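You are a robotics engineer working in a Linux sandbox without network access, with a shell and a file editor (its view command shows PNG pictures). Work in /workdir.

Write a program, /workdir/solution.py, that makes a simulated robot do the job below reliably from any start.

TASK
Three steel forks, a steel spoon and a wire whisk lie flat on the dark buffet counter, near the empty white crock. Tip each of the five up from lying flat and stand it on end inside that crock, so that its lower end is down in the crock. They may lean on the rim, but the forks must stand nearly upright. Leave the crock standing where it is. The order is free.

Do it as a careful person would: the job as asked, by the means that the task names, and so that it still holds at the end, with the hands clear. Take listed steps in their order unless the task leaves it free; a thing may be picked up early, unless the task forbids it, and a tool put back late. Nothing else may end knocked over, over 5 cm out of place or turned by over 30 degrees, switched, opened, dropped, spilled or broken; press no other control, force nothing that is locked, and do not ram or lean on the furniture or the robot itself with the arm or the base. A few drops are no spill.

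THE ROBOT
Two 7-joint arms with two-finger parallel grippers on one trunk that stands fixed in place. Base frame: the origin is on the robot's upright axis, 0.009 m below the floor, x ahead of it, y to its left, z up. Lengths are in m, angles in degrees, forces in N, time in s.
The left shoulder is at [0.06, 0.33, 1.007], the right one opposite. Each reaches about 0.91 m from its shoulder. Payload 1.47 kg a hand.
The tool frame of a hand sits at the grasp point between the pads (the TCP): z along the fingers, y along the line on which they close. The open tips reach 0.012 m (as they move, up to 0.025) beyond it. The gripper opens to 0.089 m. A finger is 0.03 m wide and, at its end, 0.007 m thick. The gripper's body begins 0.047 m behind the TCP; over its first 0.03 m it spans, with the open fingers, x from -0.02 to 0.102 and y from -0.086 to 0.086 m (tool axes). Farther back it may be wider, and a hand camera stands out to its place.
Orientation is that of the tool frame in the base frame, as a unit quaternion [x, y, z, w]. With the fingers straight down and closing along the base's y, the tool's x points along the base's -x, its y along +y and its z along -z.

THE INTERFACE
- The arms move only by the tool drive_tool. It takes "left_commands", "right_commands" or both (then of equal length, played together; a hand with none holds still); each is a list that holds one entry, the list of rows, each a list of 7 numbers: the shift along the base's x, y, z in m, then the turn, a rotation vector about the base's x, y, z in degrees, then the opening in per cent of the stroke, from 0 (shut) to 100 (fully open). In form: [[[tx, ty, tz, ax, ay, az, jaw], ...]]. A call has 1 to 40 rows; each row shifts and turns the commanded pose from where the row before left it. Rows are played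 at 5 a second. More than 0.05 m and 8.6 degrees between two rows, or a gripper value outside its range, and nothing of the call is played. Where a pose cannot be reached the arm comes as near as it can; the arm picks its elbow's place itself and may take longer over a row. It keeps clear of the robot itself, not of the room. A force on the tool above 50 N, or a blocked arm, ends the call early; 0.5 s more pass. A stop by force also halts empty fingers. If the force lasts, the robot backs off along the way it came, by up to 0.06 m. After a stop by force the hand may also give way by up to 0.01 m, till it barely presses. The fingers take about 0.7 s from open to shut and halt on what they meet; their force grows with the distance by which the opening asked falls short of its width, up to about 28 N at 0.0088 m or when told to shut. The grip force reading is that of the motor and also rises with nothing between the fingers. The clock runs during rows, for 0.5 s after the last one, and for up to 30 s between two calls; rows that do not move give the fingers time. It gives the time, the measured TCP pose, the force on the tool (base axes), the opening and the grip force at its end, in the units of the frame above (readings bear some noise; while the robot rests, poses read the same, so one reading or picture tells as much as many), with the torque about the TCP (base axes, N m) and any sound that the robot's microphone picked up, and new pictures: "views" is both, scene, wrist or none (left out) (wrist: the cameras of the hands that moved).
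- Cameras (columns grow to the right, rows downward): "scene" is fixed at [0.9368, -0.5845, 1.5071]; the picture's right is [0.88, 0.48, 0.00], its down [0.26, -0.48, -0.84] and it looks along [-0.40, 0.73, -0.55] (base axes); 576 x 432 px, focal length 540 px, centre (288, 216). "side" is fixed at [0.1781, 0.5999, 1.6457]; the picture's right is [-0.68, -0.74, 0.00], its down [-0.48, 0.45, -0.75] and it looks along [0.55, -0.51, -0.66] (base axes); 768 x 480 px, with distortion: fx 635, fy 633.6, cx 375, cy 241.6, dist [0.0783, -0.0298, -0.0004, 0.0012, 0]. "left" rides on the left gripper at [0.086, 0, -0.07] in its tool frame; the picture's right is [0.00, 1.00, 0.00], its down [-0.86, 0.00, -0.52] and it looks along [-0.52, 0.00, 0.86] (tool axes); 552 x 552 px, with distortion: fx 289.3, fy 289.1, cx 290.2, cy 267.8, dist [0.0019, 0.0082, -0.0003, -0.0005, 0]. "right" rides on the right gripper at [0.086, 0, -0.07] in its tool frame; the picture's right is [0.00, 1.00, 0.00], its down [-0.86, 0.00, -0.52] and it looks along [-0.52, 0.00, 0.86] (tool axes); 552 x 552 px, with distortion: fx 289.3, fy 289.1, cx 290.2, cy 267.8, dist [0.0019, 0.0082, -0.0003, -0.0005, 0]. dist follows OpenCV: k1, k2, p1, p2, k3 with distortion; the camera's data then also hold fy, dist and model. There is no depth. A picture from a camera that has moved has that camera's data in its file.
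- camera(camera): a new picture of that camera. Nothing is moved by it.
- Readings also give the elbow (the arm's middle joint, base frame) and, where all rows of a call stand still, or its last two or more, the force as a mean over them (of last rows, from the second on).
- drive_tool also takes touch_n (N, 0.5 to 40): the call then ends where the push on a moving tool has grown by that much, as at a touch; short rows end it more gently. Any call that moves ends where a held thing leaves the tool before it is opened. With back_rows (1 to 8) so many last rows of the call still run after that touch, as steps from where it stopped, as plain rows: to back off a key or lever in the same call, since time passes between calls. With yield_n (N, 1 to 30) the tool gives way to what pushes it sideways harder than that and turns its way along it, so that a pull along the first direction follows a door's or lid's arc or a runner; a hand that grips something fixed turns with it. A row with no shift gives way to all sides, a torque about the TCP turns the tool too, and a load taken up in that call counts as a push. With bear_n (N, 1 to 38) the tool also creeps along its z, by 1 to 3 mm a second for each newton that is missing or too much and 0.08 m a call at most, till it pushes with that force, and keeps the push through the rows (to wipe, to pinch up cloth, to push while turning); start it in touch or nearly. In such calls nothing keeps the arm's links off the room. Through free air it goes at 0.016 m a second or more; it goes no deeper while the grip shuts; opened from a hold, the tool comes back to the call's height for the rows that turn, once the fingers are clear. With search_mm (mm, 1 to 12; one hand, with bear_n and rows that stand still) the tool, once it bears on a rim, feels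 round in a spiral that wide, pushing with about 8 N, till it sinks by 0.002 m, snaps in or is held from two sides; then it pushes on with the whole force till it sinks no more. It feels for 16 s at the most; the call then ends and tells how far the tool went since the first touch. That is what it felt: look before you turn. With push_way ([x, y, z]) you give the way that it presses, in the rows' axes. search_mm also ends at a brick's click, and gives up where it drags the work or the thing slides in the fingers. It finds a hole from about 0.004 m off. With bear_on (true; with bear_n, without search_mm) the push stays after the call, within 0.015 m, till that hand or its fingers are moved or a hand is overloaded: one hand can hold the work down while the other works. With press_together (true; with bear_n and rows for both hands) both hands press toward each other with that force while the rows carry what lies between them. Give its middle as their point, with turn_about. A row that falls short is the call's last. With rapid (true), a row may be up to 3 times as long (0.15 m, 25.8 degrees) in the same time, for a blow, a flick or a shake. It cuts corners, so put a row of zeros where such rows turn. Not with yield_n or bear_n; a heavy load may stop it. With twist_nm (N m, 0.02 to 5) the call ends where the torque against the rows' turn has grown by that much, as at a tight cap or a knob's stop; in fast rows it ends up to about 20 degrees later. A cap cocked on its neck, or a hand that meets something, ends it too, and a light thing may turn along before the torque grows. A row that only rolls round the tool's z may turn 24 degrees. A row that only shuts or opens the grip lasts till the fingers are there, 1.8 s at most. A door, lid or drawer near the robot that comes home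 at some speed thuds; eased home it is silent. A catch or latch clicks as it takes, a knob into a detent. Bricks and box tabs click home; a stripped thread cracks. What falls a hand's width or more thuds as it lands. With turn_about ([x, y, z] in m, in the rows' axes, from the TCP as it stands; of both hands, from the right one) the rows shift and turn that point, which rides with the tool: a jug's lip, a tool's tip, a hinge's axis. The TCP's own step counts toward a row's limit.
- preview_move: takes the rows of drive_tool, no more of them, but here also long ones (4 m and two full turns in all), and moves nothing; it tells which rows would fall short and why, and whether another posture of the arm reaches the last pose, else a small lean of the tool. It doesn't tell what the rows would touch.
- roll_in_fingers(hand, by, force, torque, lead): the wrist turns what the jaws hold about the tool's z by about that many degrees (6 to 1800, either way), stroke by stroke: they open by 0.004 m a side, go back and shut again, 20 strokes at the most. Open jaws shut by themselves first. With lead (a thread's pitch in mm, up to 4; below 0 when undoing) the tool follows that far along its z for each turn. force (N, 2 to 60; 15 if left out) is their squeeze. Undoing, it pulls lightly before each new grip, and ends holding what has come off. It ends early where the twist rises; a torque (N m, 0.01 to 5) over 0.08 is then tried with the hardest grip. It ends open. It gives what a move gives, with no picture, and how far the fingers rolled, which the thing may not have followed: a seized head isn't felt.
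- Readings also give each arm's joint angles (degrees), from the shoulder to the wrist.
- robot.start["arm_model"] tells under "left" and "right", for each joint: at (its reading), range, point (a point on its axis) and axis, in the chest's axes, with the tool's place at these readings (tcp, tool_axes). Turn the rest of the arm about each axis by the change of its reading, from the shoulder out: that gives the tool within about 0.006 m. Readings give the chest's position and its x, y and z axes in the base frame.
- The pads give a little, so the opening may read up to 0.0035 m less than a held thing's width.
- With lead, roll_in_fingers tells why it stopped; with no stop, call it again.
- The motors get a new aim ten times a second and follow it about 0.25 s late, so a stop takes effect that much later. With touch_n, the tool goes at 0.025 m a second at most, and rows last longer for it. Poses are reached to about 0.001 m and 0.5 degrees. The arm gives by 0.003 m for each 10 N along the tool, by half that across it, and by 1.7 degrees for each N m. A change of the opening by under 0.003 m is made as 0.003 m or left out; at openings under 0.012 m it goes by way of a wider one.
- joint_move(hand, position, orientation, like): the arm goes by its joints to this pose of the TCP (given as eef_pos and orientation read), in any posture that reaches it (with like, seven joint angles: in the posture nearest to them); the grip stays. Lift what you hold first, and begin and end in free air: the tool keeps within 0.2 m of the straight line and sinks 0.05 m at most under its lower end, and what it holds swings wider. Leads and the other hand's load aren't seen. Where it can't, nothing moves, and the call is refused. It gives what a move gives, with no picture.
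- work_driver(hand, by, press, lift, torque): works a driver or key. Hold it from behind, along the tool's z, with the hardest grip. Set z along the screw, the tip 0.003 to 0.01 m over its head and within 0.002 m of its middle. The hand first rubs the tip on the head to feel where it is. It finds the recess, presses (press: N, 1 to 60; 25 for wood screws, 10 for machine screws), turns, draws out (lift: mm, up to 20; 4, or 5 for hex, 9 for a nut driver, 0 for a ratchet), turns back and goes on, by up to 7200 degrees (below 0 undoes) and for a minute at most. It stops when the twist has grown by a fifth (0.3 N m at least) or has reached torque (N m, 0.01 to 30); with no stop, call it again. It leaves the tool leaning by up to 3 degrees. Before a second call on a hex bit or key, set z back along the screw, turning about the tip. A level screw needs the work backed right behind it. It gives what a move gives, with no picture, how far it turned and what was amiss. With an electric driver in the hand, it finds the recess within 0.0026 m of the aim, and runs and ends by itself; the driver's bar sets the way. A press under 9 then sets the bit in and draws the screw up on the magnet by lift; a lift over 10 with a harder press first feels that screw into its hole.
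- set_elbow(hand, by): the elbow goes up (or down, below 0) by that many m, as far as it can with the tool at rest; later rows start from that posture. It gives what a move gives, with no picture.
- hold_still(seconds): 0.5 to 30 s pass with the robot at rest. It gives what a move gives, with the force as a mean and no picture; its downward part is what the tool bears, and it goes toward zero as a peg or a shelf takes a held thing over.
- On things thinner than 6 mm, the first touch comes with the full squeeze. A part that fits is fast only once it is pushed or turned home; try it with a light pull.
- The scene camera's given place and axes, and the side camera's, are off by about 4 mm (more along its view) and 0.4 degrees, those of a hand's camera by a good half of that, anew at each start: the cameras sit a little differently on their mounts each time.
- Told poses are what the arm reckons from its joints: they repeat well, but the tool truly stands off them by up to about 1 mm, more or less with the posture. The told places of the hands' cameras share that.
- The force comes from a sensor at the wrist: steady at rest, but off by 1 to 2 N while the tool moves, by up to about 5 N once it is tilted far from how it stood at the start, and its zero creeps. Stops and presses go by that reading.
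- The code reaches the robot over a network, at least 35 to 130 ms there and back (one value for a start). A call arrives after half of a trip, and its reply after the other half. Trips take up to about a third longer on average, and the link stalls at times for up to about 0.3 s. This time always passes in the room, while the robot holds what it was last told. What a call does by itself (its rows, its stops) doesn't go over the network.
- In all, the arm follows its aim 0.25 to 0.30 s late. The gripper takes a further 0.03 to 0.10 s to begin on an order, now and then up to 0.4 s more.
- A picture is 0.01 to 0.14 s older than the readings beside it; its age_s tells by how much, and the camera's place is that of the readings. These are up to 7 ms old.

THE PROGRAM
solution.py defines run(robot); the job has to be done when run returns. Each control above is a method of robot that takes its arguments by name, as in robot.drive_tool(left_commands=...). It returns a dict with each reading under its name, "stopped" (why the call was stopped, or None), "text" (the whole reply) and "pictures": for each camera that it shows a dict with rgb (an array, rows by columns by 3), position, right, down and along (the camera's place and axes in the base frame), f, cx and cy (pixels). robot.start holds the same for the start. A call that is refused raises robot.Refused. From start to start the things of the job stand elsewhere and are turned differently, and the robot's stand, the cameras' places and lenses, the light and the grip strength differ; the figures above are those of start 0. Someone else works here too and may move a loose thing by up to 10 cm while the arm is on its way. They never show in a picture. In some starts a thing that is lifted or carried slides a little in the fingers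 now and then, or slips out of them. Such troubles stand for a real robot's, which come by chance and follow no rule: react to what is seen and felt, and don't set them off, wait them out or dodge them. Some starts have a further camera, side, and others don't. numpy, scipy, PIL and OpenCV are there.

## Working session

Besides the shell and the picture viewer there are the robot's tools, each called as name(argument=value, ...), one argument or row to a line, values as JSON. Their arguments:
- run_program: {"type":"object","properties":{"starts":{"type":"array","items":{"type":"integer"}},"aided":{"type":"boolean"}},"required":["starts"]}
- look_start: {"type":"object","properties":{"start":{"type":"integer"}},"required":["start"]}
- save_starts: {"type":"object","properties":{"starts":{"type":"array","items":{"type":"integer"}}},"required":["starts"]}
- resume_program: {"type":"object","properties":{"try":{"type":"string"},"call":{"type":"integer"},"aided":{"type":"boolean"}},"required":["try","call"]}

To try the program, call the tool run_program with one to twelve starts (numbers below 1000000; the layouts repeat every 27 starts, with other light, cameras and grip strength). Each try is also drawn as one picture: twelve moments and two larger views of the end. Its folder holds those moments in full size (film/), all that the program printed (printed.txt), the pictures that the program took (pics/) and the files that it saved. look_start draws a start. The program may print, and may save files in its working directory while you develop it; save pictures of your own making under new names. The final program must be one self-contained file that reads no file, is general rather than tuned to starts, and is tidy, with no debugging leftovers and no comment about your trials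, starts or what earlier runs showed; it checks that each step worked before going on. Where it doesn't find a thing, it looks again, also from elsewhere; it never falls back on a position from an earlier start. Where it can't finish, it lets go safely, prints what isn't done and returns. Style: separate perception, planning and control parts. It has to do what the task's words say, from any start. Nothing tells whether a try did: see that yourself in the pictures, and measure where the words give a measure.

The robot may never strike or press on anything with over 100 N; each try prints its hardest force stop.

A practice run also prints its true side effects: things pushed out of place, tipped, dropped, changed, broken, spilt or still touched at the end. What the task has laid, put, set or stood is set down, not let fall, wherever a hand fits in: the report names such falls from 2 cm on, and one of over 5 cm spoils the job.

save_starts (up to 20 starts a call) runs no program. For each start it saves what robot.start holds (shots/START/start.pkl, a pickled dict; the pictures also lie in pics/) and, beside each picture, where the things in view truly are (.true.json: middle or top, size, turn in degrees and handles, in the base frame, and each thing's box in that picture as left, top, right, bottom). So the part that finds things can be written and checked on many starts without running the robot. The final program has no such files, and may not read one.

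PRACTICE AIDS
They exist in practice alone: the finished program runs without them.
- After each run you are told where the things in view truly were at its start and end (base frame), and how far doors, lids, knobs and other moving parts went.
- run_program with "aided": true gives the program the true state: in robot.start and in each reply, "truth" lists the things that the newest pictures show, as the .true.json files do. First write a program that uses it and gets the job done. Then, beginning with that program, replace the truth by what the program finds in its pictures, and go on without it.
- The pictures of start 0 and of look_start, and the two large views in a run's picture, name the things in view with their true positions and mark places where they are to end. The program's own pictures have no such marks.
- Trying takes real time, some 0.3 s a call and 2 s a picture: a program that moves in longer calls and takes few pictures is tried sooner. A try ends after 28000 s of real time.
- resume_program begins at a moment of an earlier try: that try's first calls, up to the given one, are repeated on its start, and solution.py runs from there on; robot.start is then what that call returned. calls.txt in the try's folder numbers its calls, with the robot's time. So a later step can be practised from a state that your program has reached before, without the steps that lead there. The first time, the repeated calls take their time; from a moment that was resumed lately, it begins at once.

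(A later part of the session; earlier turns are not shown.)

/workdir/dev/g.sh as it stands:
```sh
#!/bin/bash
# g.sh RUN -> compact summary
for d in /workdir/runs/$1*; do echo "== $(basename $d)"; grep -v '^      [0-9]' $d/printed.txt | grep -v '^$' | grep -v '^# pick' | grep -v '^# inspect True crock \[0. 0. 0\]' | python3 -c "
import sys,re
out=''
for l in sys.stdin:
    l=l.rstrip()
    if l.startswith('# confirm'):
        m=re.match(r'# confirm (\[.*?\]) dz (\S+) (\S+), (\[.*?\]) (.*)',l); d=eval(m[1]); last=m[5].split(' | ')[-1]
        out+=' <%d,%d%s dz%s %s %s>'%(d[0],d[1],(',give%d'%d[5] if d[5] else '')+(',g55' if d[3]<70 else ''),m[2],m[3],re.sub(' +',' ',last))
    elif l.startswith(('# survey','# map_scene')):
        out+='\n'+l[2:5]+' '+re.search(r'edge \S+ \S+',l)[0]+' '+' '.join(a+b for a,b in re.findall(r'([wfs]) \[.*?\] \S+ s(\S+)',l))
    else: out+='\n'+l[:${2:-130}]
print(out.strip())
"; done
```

```bash
cd /workdir; dev/g.sh 029 200; wc -l src/*.py
```

```text
== 029_start1000
sur edge 0.247 -3 w0.78 s0.88 f0.87 f0.81 f0.79 <-45,-40 dz-2 0.89 s> <48,40 dz-6 0.6 w> <125,-50 dz-0 0.8 f> <180,0 dz0 0.79 f> <-125,50 dz-2 0.81 f>
All five stand in the crock
== 029_start1001
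sur edge 0.25 -4 w0.71 s0.88 f0.88 f0.85 f0.78 <-45,-40 dz2 0.91 s>
# inspect False crock [0. 0. 0] score 0.78 shift [-4.  1. -2] turn [ 0. -1.  2] err <45,0 dz0 0.66 w> <125,-50 dz1 0.76 f> <180,0,g55 dz2 0.84 f>
Looking again: the fork is no longer where it was
sur edge 0.25 -4 f0.87 <-125,50 dz2 0.63 f>
All five stand in the crock
== 029_start1002
sur edge 0.23 -1 w0.77 f0.83 f0.80 s0.79 f0.78 <-45,-40 dz2 0.92 s> <45,0 dz4 0.56 w> <125,-50 dz3 0.83 f> <180,0 dz3 0.87 f> <-125,50 dz3 0.87 f>
All five stand in the crock
== 029_start1003
sur edge 0.25 -38 w0.74 f0.86 f0.83 s0.80 f0.78 <-45,-40 dz0 0.89 s>
# inspect False crock [0. 0. 0] score 0.68 shift [ 6.  3. -2] turn [-0. -0. -2] err <45,-50 dz-0 0.65 w> <125,-50 dz3 0.68 f> <-179,-10 dz-1 0.76 f> <-134,20 dz-1 0.85 f>
All five stand in the crock
== 029_start1004
sur edge 0.225 -6 w0.65 f0.86 f0.86 f0.83 s0.77 <-45,-40 dz0 0.9 s> <48,40 dz-1 0.69 w> <125,-50 dz-0 0.82 f> <180,0,g55 dz1 0.9 f> <-125,50 dz0 0.82 f>
All five stand in the crock
== 029_start1005
sur edge 0.235 -4 w0.66 f0.86 f0.81 s0.80 f0.80 <-45,-40 dz-1 0.89 s> <48,40 dz0 0.63 w> <125,-50 dz-2 0.76 f>
Looking again: the fork did not come up with the fingers
sur edge 0.235 -4 f0.80 f0.78 <180,0 dz0 0.92 f>
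Looking again: stopped in row 9 (left hand): the held thing left the tool; the commanded pose is now the measured one
sur edge 0.235 -4 f0.74
Looking again: stopped in row 22 (left hand): the held thing left the tool; the commanded pose is now the measured one
sur edge 0.235 -4 s0.64
Looking again: nothing that is left can be taken
sur edge 0.235 -4 s0.65
Looking again: nothing that is left can be taken
sur edge 0.235 -4 s0.65
Looking again: nothing that is left can be taken
sur edge 0.235 -4 s0.65
Looking again: nothing that is left can be taken
sur edge 0.235 -4 s0.66
Looking again: nothing that is left can be taken
Not done: a fork is not known to stand in the crock
== 029_start1006
sur edge 0.25 6 w0.82 f0.84 f0.83 s0.80 f0.78
Looking again: the spoon is no longer where it was
sur edge 0.25 6 w0.80 s0.87 f0.84 f0.83 f0.77
Looking again: the spoon did not come up with the fingers
sur edge 0.25 6 w0.79 s0.87 f0.84 f0.80 f0.80 <-45,-40 dz2 0.9 s> <45,0 dz2 0.64 w> <125,-50 dz3 0.76 f> <-179,-10 dz4 0.85 f> <-125,50 dz2 0.78 f>
All five stand in the crock
== 029_start1007
sur edge 0.248 -47 w0.68 s0.86 f0.85 f0.84 f0.79 <-45,-40 dz1 0.9 s>
Looking again: the whisk is no longer where it was
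sur edge 0.248 -47 w0.60 f0.88 f0.76 f0.70
Looking again: the fingers missed the whisk
sur edge 0.248 -47 w0.63 f0.86 f0.84 f0.83 <45,30 dz0 0.65 w> <125,-50 dz2 0.82 f> <123,-40,give4 dz11 0.77 f>
Looking again: no free way was found for the arm
sur edge 0.248 -47 
Looking again: nothing that is left can be taken
sur edge 0.248 -47 
Looking again: nothing that is left can be taken
sur edge 0.248 -47 
Looking again: nothing that is left can be taken
sur edge 0.248 -47 
Looking again: nothing that is left can be taken
sur edge 0.248 -47 
Looking again: nothing that is left can be taken
Not done: a fork is not known to stand in the crock
== 029_start1008
sur edge 0.25 6 w0.82 s0.88 f0.88 f0.83 f0.80 <-45,-40 dz-1 0.91 s>
# inspect False crock [0. 0. 0] score 0.71 shift [-0. -1. -0] turn [ 0. -3. -1] err <45,0 dz1 0.61 w> <125,-50 dz0 0.85 f> <180,0 dz-0 0.88 f> <-125,50 dz2 0.81 f>
All five stand in the crock
== 029_start1020
sur edge 0.248 -3 w0.72 f0.88 s0.86 f0.84 f0.79 <-45,-40 dz2 0.91 s> <48,40 dz4 0.69 w> <125,-50 dz1 0.75 f> <-119,20 dz1 0.74 f>
Looking again: the fork is no longer where it was
sur edge 0.248 -3 f0.83
Looking again: stopped in row 22 (left hand): the held thing left the tool; the commanded pose is now the measured one
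sur edge 0.248 -3 f0.68
Looking again: the fingers missed the fork
sur edge 0.255 -3 s0.75
Looking again: the spoon is no longer where it was
sur edge 0.255 -3 s0.76
Looking again: the spoon is no longer where it was
sur edge 0.255 -3 s0.76
Looking again: the spoon is no longer where it was
sur edge 0.255 -3 s0.76
Looking again: the spoon is no longer where it was
Not done: a fork is not known to stand in the crock
  126 src/a_head.py
  141 src/b_see.py
  210 src/c_find.py
   78 src/e_kin.py
  393 src/f_plan.py
  418 src/g_act.py
 1366 total
```

```bash
cd /workdir; cat src/a_head.py src/b_see.py src/c_find.py
```

```text
"""Stands three forks, a spoon and a whisk on end in the cutlery crock.

One arm finds the things with its hand camera, takes each by the end nearest to it, tips it up
just over the counter and lowers it into the crock until it feels the bottom. The spoon and the
whisk lean on the far rim. The forks go in last, with their feet close to the near wall, which
keeps them nearly upright. Lengths are in m and angles in degrees, joint angles in radians.
"""
import copy
import itertools
from collections import Counter
from dataclasses import dataclass, replace

import cv2
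import numpy as np
from scipy import ndimage
from scipy.interpolate import interp1d
from scipy.spatial.distance import cdist
from scipy.spatial.transform import Rotation as Rot, Slerp

# ======================================================================================
# Geometry and the shapes of the things
# ======================================================================================

UP = np.array([0.0, 0.0, 1.0])
CROCK_RADIUS, CROCK_BORE, CROCK_HEIGHT, CROCK_FLOOR = 0.0545, 0.049, 0.135, 0.004


def unit(v):
    return v / np.linalg.norm(v, axis=-1, keepdims=True)


def level(heading):
    """The level unit vector(s) of that heading."""
    a = np.radians(heading)
    return np.stack([np.cos(a), np.sin(a), np.zeros_like(a)], -1)


def heading_of(v):
    return np.degrees(np.arctan2(v[..., 1], v[..., 0]))


def wrap(angle):
    return (angle + 180) % 360 - 180


def spin(axis, angle):
    return Rot.from_rotvec(np.multiply.outer(angle, axis), degrees=True).as_matrix()


def tool_turn(heading, tilt, roll=0.0):
    """Tool axes with the fingers tilted up from straight down; at roll 0 the camera is on top."""
    return spin(UP, heading) @ spin([0, 1, 0], -tilt) @ np.diag([1.0, -1, -1]) @ spin(UP, roll)


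@dataclass
class Pose:
    place: np.ndarray
    turn: np.ndarray

    def __call__(self, points):
        return np.asarray(points) @ self.turn.T + self.place

    def __matmul__(self, other):
        return Pose(self(other.place), self.turn @ other.turn)

    def inverse(self):
        return Pose(-self.place @ self.turn, self.turn.T)

    def moved(self, shift):
        return Pose(self.place + shift, self.turn)

    def twist_to(self, other):
        return Rot.from_matrix(other.turn @ self.turn.T).as_rotvec(degrees=True)


@dataclass(eq=False)
class Shape:
    """A utensil as it lies: x runs from the handle's end to the head, z is up from the counter."""
    name: str
    x: list
    half_widths: list
    heights: list

    def half_width(self, x):
        return np.interp(x, self.x, self.half_widths)

    def slope(self, x):
        return (self.half_width(x + 0.001) - self.half_width(x - 0.001)) / 0.002

    def spine(self, x):
        return np.stack([x, np.zeros_like(x), np.interp(x, self.x, self.heights)], -1)

    def stations(self, count):
        return np.linspace(self.x[0] + 0.002, self.x[-1] - 0.002, count)


FORK = Shape("fork", [-0.085, -0.076, 0.0155, 0.036, 0.052, 0.085],
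             [0.0045, 0.0078, 0.004, 0.010, 0.0117, 0.0112],
             [0.002, 0.002, 0.0125, 0.0055, 0.0025, 0.003])
SPOON = Shape("spoon", [-0.083, -0.073, 0.018, 0.040, 0.047, 0.061, 0.073, 0.081, 0.083],
              [0.0045, 0.008, 0.004, 0.006, 0.0125, 0.0175, 0.0165, 0.0105, 0.007],
              [0.002, 0.003, 0.013, 0.0055, 0.007, 0.007, 0.007, 0.008, 0.008])
WHISK = Shape("whisk", [-0.144, -0.133, -0.019, -0.015, 0.020, 0.060, 0.085, 0.105, 0.125, 0.138, 0.144],
              [0.005, 0.010, 0.010, 0.005, 0.011, 0.022, 0.0265, 0.027, 0.021, 0.012, 0.002],
              [0.009, 0.010, 0.018, 0.018, 0.020, 0.023, 0.025, 0.026, 0.028, 0.029, 0.029])
HANDLE_END = Shape("handle's end", [-0.018, -0.009, 0.018], [0.0045, 0.0078, 0.0067], [0.0, 0.0, 0.003])
WANTED = [SPOON, WHISK, FORK, FORK, FORK]  # in the order in which they go into the crock


@dataclass(eq=False)
class Utensil:
    shape: Shape
    pose: Pose
    score: float = 0.0

    def at(self, x):
        return self.pose(self.shape.spine(x))

    def spine(self, count=15):
        return self.at(self.shape.stations(count))

    def overlap(self, other):
        """The share of its length that runs within the other utensil."""
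        gaps = np.linalg.norm(self.spine()[:, None] - other.spine(40), axis=2)
        return (gaps < other.shape.half_width(other.shape.stations(40)) + 0.005).any(1).mean()

# ======================================================================================
# Perception
# ======================================================================================

class View:
    """One picture with its camera. Steel and white glaze are bright in its darkest colour."""

    def __init__(self, picture, tool=None, opening=None):
        self.origin = np.array(picture["position"], float)
        self.axes = np.array([picture[k] for k in ("right", "down", "along")], float)
        self.focal = np.array([picture["f"], picture.get("fy", picture["f"])])
        self.centre = np.array([picture["cx"], picture["cy"]]) - 0.5
        self.dist = picture.get("dist", np.zeros(5))
        rgb = picture["rgb"].astype(np.float32)
        darkest = rgb.min(2)
        white = rgb[darkest >= np.percentile(darkest, 95)].mean(0)
        self.shine, self.grey = (rgb / white).min(2), (rgb / white).mean(2)
        self.clear = np.ones(darkest.shape, np.uint8)
        if tool is not None:
            self.hide_gripper(tool, opening)
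        self.blurred, self.streaks = {}, {}

    def project(self, points):
        local = (points - self.origin) @ self.axes.T
        x, y = np.clip(np.moveaxis(local[..., :2] / np.maximum(local[..., 2:], 1e-4), -1, 0), -1.3, 1.3)
        k1, k2, p1, p2, k3 = self.dist
        r = x * x + y * y
        gain = 1 + r * (k1 + r * (k2 + r * k3))
        bent = [x * gain + 2 * p1 * x * y + p2 * (r + 2 * x * x),
                y * gain + 2 * p2 * x * y + p1 * (r + 2 * y * y)]
        return np.stack(bent, -1) * self.focal + self.centre

    def hide(self, points):
        """Leaves the outline round these points out of all later readings."""
        cv2.fillConvexPoly(self.clear, cv2.convexHull(self.project(points).round().astype(np.int32)), 0)
        self.blurred, self.streaks = {}, {}

    def hide_gripper(self, tool, opening):
        pad, tip = opening / 2, 0.026 - 1.6 * opening ** 2
        finger = [(pad, tip), (pad + 0.009, tip), (pad + 0.014, tip - 0.02), (pad + 0.014, -0.03), (pad, -0.03)]
        knuckle = [(pad, tip - 0.045), (pad + 0.017, tip - 0.045), (0.055 + pad / 2, -0.056), (pad, -0.06)]
        for side, part in itertools.product((-1, 1), (finger, knuckle)):
            self.hide(tool([(x, side * y, z) for x in (-0.016, 0.016) for y, z in part]))
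        self.clear[int(self.project(tool([0.022, 0, -0.039]))[1]):] = 0

    def change_since(self, earlier, place):
        """This view with only what is new round that place shining."""
        corners = place + 0.05 * np.array([[-1, -1], [-1, 1], [1, 1], [1, -1]]) @ self.axes[:2]
        warp = cv2.getPerspectiveTransform(np.float32(earlier.project(corners)), np.float32(self.project(corners)))
        before = cv2.warpPerspective(earlier.shine, warp, self.shine.shape[::-1])
        change = copy.copy(self)
        change.shine = 3 * np.abs(self.shine - self.shine.clip(cv2.erode(before, None), cv2.dilate(before, None)))
        change.blurred = {}
        return change

    def read(self, image, pixels):
        """The image's values at these pixels; NaN outside it."""
        flat = pixels.reshape(-1, 2)
        grid = np.pad(flat, ((0, -len(flat) % 1024), (0, 0))).astype(np.float32).reshape(-1, 1024, 2)
        values = cv2.remap(image, grid, None, cv2.INTER_LINEAR, borderValue=np.nan)
        return values.ravel()[:len(flat)].reshape(pixels.shape[:-1])

    def brightness(self, points, blur=0.7):
        """The shine at these places in the room; NaN where they are not seen."""
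        if blur not in self.blurred:
            self.blurred[blur] = np.where(self.clear, cv2.GaussianBlur(self.shine, (0, 0), blur), np.nan)
        return self.read(self.blurred[blur], self.project(points))

    def grain(self, points, along, across, blur):
        """From 1 where the picture's streaks run along at these places, to -1 where they run across."""
        if blur not in self.streaks:
            rows, columns = np.gradient(np.log(cv2.GaussianBlur(self.grey, (0, 0), 0.7) + 0.05))
            self.streaks[blur] = [np.where(self.clear, cv2.GaussianBlur(product, (0, 0), blur), np.nan)
                                  for product in (columns * columns, columns * rows, rows * rows)]
        pixels = self.project(points)
        xx, xy, yy = (self.read(image, pixels) for image in self.streaks[blur])
        changes = []
        for way in (along, across):
            x, y = np.moveaxis(self.project(points + 0.001 * way) - pixels, -1, 0)
            changes.append((xx + 2e-4) * x * x + 2 * xy * x * y + (yy + 2e-4) * y * y + 1e-12)
        return (changes[1] - changes[0]) / (changes[1] + changes[0])


def climb(score, guess, spread, rounds=10, count=160):
    """Cross-entropy search for the parameters of highest score; gives them and their score."""
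    random = np.random.default_rng(0)
    best = mean = np.array(guess, float)
    cover = np.diag(np.square(spread))
    for _ in range(rounds):
        trials = np.vstack([best, random.multivariate_normal(mean, cover, count)])
        scores = score(trials)
        elite = trials[np.argsort(-scores)[:count // 8]]
        best, mean, cover = elite[0], elite.mean(0), 0.25 * cover + 0.75 * np.cov(elite.T)
    return best, scores.max()


def crock_contrast(view, bases, gap, count):
    """For each place of the crock's base: how well its white outline shows in the view."""
    away = heading_of(bases - view.origin)[:, None]
    spread = np.linalg.norm((bases - view.origin)[:, :2], axis=1)[:, None]
    flank = 90 + np.degrees(np.arcsin(np.minimum(1, CROCK_RADIUS / spread)))
    rim, foot, sides = np.linspace(-1, 1, 2 * count), np.linspace(1.3, 2.2, count), np.repeat([1, -1], count)
    height = np.concatenate([np.ones(2 * count), np.full(count, 0.02), np.tile(np.linspace(0.2, 0.9, count), 2)])
    outward = level(away + flank * np.concatenate([rim, foot, sides]))
    points = bases[:, None] + CROCK_RADIUS * outward + CROCK_HEIGHT * height[:, None] * UP
    arcs = slice(0, 3 * count)
    outward[:, arcs] = unit(np.cross(points[:, arcs] - view.origin, np.cross(UP, outward[:, arcs])))
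    step = view.brightness(points - gap * outward) - view.brightness(points + gap * outward)
    return np.nan_to_num(np.tanh(step / 0.4)).mean(1)


def find_crock(views):
    """Searches the space before the robot; gives the middle of the crock's base, or None."""
    bases = np.mgrid[0.4:1.1:0.01, -0.9:0.9:0.01, 0.76:0.95:0.015].reshape(3, -1).T
    ring = np.vstack([0.03 * level(np.arange(0, 360, 60)) + z * UP for z in (0.03, 0.07, 0.11)])
    bases = bases[sum(v.brightness(bases + 0.07 * UP, 2.0) > 0.4 for v in views) >= 2]
    if not len(bases):
        return None

    def shown(bases, gap):
        return np.array([crock_contrast(v, bases, gap, 5) * (v.brightness(bases[:, None] + ring) > 0.35).mean(1)
                         for v in views])

    guess = bases[np.argmax(shown(bases, 0.012).sum(0))]
    base, _ = climb(lambda b: shown(b, 0.008).sum(0), guess, [0.008] * 3)
    return base if shown(base[None], 0.008).max() > 0.5 else None


def fit_crock(views, base, rise=1e-6):
    """Refines the crock's place, its height within about that rise; gives it and how well it shows."""
    for gap, spread in ((0.005, [0.01, 0.01, rise]), (0.0015, [0.003, 0.003, rise / 2])):
        base, score = climb(lambda b: sum(crock_contrast(v, b, gap, 15) for v in views), base, spread)
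    return base, score / len(views)


def crock_shift(view, base):
    """How far the crock has been moved from where this camera saw it before."""
    near = base + np.mgrid[-0.12:0.12:0.006, -0.12:0.12:0.006, 0:1].reshape(3, -1).T
    place, score = fit_crock([view], near[crock_contrast(view, near, 0.005, 5).argmax()])
    clearer = score > max(0.33, crock_contrast(view, base[None], 0.0015, 15)[0] + 0.1)
    return place - base if clearer and np.linalg.norm(place - base) > 0.003 else np.zeros(3)

CELL = 0.0025


def mean_seen(values, axis=0):
    return np.nansum(values, axis) / np.maximum(np.isfinite(values).sum(axis), 1)


def outline(shape, count):
    """Points on the edge of a fork or spoon, and the outward directions there."""
    x = shape.stations(count)
    points, outward = [], []
    for side in (-1, 1):
        points.append(shape.spine(x) + np.outer(shape.half_width(x), [0, side, 0]))
        outward.append(unit(np.outer(-shape.slope(x), [1, 0, 0]) + [0, side, 0]))
        end = side * shape.x[-1]
        points.append(shape.spine(end) + np.outer([-0.85, -0.28, 0.28, 0.85], [0, shape.half_width(end), 0]))
        outward.append(np.tile([side, 0, 0], (4, 1)))
    return np.vstack(points), np.vstack(outward)


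def flatware_likeness(shape, views, places, turns, coarse):
    """For each pose: how clearly the outline shows as brighter than the ground."""
    points, outward = outline(shape, 30)
    gap, blur = (0.003, 1.5) if coarse else (0.001, 0.7)
    inner, outer = (places[:, None] + (points + g * outward) @ turns.transpose(0, 2, 1) for g in (-gap, gap))
    steps = np.array([np.log((v.brightness(inner, blur) + 0.1) / (v.brightness(outer, blur) + 0.1)) for v in views])
    seen = np.maximum(np.isfinite(steps).any(0).sum(1), 0.7 * len(points))
    return mean_seen(np.tanh(steps / 0.6)).sum(1) / seen


def whisk_probes():
    """Stations along the whisk, offsets across it, the directions of the grain there, and weights."""
    def patch(x, shares, weight, fan=0, margin=0.0, angle=0.0):
        x, share = (a.ravel() for a in np.meshgrid(x, shares))
        return [x, share * (WHISK.half_width(x) + margin),
                angle + fan * np.degrees(np.arctan(share * WHISK.slope(x))), np.full(len(x), weight / len(x))]

    handle, wires = np.linspace(-0.127, -0.027, 10), np.linspace(-0.005, 0.14, 20)
    return np.hstack([patch(handle, [-0.9, -0.3, 0.3, 0.9], 0.4),
                      patch(handle, [-1, 1], -0.4, margin=0.008),
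                      patch([-0.133, -0.018, 0.141], [-0.5, 0.5], 0.06, angle=90),
                      patch(wires, [-0.95, -0.6, 0.6, 0.95], 1.3, fan=1),
                      patch(wires, [-0.95, -0.6, 0.6, 0.95], -0.8, fan=-1),  # a straight edge does not fan out
                      patch(wires, [-1, 1], -0.5, fan=1, margin=0.008)])


def whisk_likeness(views, places, turns, coarse):
    """For each pose: how well the pictures' grain follows the handle and wires, and only them."""
    x, offset, angle, weight = whisk_probes()
    cos, sin, _ = level(angle).T[..., None]
    spine, axis = places[:, None] + WHISK.spine(x) @ turns.transpose(0, 2, 1), turns[:, None, :, 0]
    grains = []
    for view in views:
        sideways = unit(np.cross(axis, places[:, None] - view.origin))
        grains.append(view.grain(spine + offset[:, None] * sideways, cos * axis + sin * sideways,
                                 cos * sideways - sin * axis, 3.0 if coarse else 1.5))
    return mean_seen(np.array(grains)) @ weight


def fit_utensil(guess, views, spread, pivot=0.0):
    """Refines a pose by shifts and turns of about that spread, in its own axes at that station."""
    shape, centre = guess.shape, guess.shape.spine(pivot)

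    def poses(changes):
        turns = guess.pose.turn @ Rot.from_rotvec(changes[:, 3:], degrees=True).as_matrix()
        return guess.pose(centre + changes[:, :3]) - turns @ centre, turns

    def likeness(steps, coarse):
        if shape is WHISK:
            return whisk_likeness(views, *poses(steps * spread), coarse)
        return flatware_likeness(shape, views, *poses(steps * spread), coarse)

    best = np.zeros(6)
    for coarse, width in ((True, 1.0), (False, 0.3)):
        best, _ = climb(lambda s: likeness(s, coarse) - 0.004 * (s ** 2).sum(1), best, [width] * 6, 7)
    places, turns = poses(best[None] * spread)
    return Utensil(shape, Pose(places[0], turns[0]), likeness(best[None], shape is not WHISK)[0])


def scan(shape, grid, plans, probes, weights):
    """Slides and turns probes over plans of the counter; gives the poses of highest weighted sum."""
    half = int(np.abs(probes).max() / CELL) + 5
    axes = unit(np.array([grid[1, 0], grid[0, 1]]) - grid[0, 0])
    headings, scores = np.arange(0, 360, 4.0), []
    for heading in headings:
        cells = tuple((axes @ spin(UP, heading) @ probes.T / CELL).round().astype(int) + half)
        scores.append(0)
        for plan, weight in zip(plans, weights(heading)):
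            kernel = np.zeros((2 * half + 1,) * 2, np.float32)
            np.add.at(kernel, cells, weight)
            scores[-1] += cv2.filter2D(plan.astype(np.float32), -1, kernel, borderType=cv2.BORDER_CONSTANT)
    top, which = np.max(scores, 0), np.argmax(scores, 0)
    peaks = sorted(zip(*np.nonzero(top == ndimage.maximum_filter(top, 7))), key=lambda cell: -top[cell])
    return distinct(Utensil(shape, Pose(grid[p], spin(UP, headings[which[p]])), top[p]) for p in peaks[:60])


def distinct(utensils):
    """Of utensils that lie in one place, keeps the one that shows best."""
    kept = []
    for utensil in sorted(utensils, key=lambda u: -u.score):
        if all(utensil.overlap(other) < 0.35 for other in kept):
            kept.append(utensil)
    return kept


def plan_grid(middle, heading, near, far, half_width):
    """Places on the counter in rows across that heading."""
    return middle + np.moveaxis(np.mgrid[near:far:CELL, -half_width:half_width:CELL], 0, -1) @ spin(UP, heading).T[:2]


def plan_grain(views, grid):
    """The grain at these places, along the base's x and along its diagonal."""
    return [mean_seen(np.array([v.grain(grid, level(a), level(a + 90), 2.0) for v in views])) for a in (0.0, 45.0)]


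def find_counter(views, crock):
    """The pose of the counter's front edge before the crock, with x into the counter; or None.

    Doors, drawers and the floor show straight lines too, but only the edge has plain stone behind it.
    """
    edges = []
    for heading in heading_of(crock) + np.arange(-36, 37, 0.75):
        grid = plan_grid(crock, heading, -0.4, -0.06, 0.3)[:, ::4]
        grains = [v.grain(grid, level(heading + 90), level(heading), 1.5) for v in views]
        streaks = np.nan_to_num(np.fmin.reduce(grains)).mean(1)
        onset = streaks[:-24] - np.max([streaks[behind:behind - 24] for behind in range(4, 24)], 0)
        edges.append((onset.max(), Pose(grid[onset.argmax()].mean(0), spin(UP, heading))))
    score, edge = max(edges, key=lambda pair: pair[0])
    return edge if score > 0.35 else None


LYING = np.array([0.008, 0.003, 0.003, 0, 0, 3])


def search_grid(counter):
    return plan_grid(counter([0, 0.1, 0]), heading_of(counter.turn[:, 0]), -0.06, 0.52, 0.5)


def on_counter(seeds, counter, right):
    """Those of the seeds that have their middle on the counter, at most that far right of the crock."""
    return [seed for seed in seeds if (counter.inverse()(seed.pose.place)[:2] > [0.005, -right]).all()]


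def find_flatware(views, counter):
    """What looks like a fork or spoon lying on the counter, the clearest first."""
    grid = search_grid(counter)
    dimmest = np.fmin.reduce([v.brightness(grid + 0.006 * UP) for v in views])  # glare is not in all views
    points, outward = outline(FORK, 30)
    seeds = scan(FORK, grid, [np.nan_to_num(np.log((dimmest + 0.1) / 0.3))],
                 np.vstack([points - 0.003 * outward, points + 0.005 * outward]),
                 lambda heading: [np.repeat([1, -1], len(points)) / len(points)])
    seeds = [seed for seed in on_counter(seeds, counter, 0.32)[:7] if seed.score > 0.3]
    return distinct(fit_utensil(Utensil(shape, seed.pose @ Pose(np.zeros(3), spin(UP, way))), views, LYING * 1.5)
                    for seed in seeds for shape in (FORK, SPOON) for way in (0, 180))


def find_whisk(views, counter):
    """What looks like the whisk lying on the counter, the clearest first."""
    grid = search_grid(counter)
    x, offset, angle, weight = whisk_probes()
    seeds = scan(WHISK, grid, plan_grain(views, grid + 0.02 * UP), np.column_stack([x, offset, 0 * x]),
                 lambda heading: level(2 * (heading + angle)).T * weight)
    return distinct(fit_utensil(seed, views, LYING * 1.5) for seed in on_counter(seeds, counter, 0.18)[:4])


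def find_utensils(views, scene, missing):
    """Those of the missing utensils that lie on the counter; one that is known may show less clearly."""
    counter, ring = scene.counter, scene.crock + CROCK_RADIUS * level(np.arange(0, 360, 15))
    for view in views:
        view.hide(np.vstack([ring + 0.03 * UP, ring + CROCK_HEIGHT * UP]))
    found = [fit_utensil(utensil, views, LYING) for utensil in scene.lying]
    for utensil in found:
        utensil.score += 0.12 * (utensil.score < 0.6)
    found += find_flatware(views, counter) + (find_whisk(views, counter) if WHISK in missing else [])
    whisks = distinct(u for u in found if u.shape is WHISK and u.score > 0.54)[:missing.count(WHISK)]
    flatware = distinct(u for u in found if u.shape is not WHISK and u.score > 0.6
                        and all(u.overlap(whisk) < 0.35 for whisk in whisks))
    for utensil in found:
        utensil.pose.place[2] = counter.place[2]
    return whisks + flatware[:len(missing) - missing.count(WHISK)]


def fit_hanging_whisk(whisk, views, station):
    """The whisk as it hangs from the fingers at that station, where it may have swung."""
    pivot = WHISK.spine(station)
    guesses = [Utensil(WHISK, whisk.pose @ Pose(pivot - turn @ pivot, turn)) for turn in spin([0, 1, 0], [0, -10, -20, 8])]
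    return max((fit_utensil(guess, views, np.array([0.004, 0.002, 0.002, 0, 4, 2]), station) for guess in guesses),
               key=lambda seen: seen.score - np.linalg.norm(whisk.pose.twist_to(seen.pose)) / 300)


def find_standing_whisk(views, crock):
    """The whisk as it leans anywhere on the crock's rim, or None."""
    bearing, lean = np.mgrid[0:360:6.0, 6:36:3.0].reshape(2, -1)
    turns = spin(UP, bearing) @ spin([0, 1, 0], lean - 86)
    reach = CROCK_BORE - WHISK.half_width(0) - CROCK_HEIGHT * np.tan(np.radians(lean))
    places = crock + CROCK_FLOOR * UP + reach[:, None] * level(bearing) - turns @ WHISK.spine(WHISK.x[0])
    seen = max((fit_utensil(Utensil(WHISK, Pose(places[i], turns[i])), views, np.array([0.002, 0.006, 0.006, 0, 4, 4]))
                for i in np.argsort(-whisk_likeness(views, places, turns, True))[:3]), key=lambda whisk: whisk.score)
    return seen if seen.score > 0.38 else None


def find_standing_flatware(expected, views, earlier):
    """The fork or spoon, if a new handle's end shows over the rim where that pose puts it; else None."""
    end = expected.shape.spine(expected.shape.x[0]) - HANDLE_END.spine(HANDLE_END.x[0])
    guess = Utensil(HANDLE_END, expected.pose @ Pose(end, np.eye(3)))
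    changes = [view.change_since(before, guess.pose.place) for view, before in zip(views, earlier)]
    score = fit_utensil(guess, changes, np.array([0.003, 0.006, 0.006, 15, 3, 3])).score
    return replace(expected, score=score) if score > 0.55 else None
```

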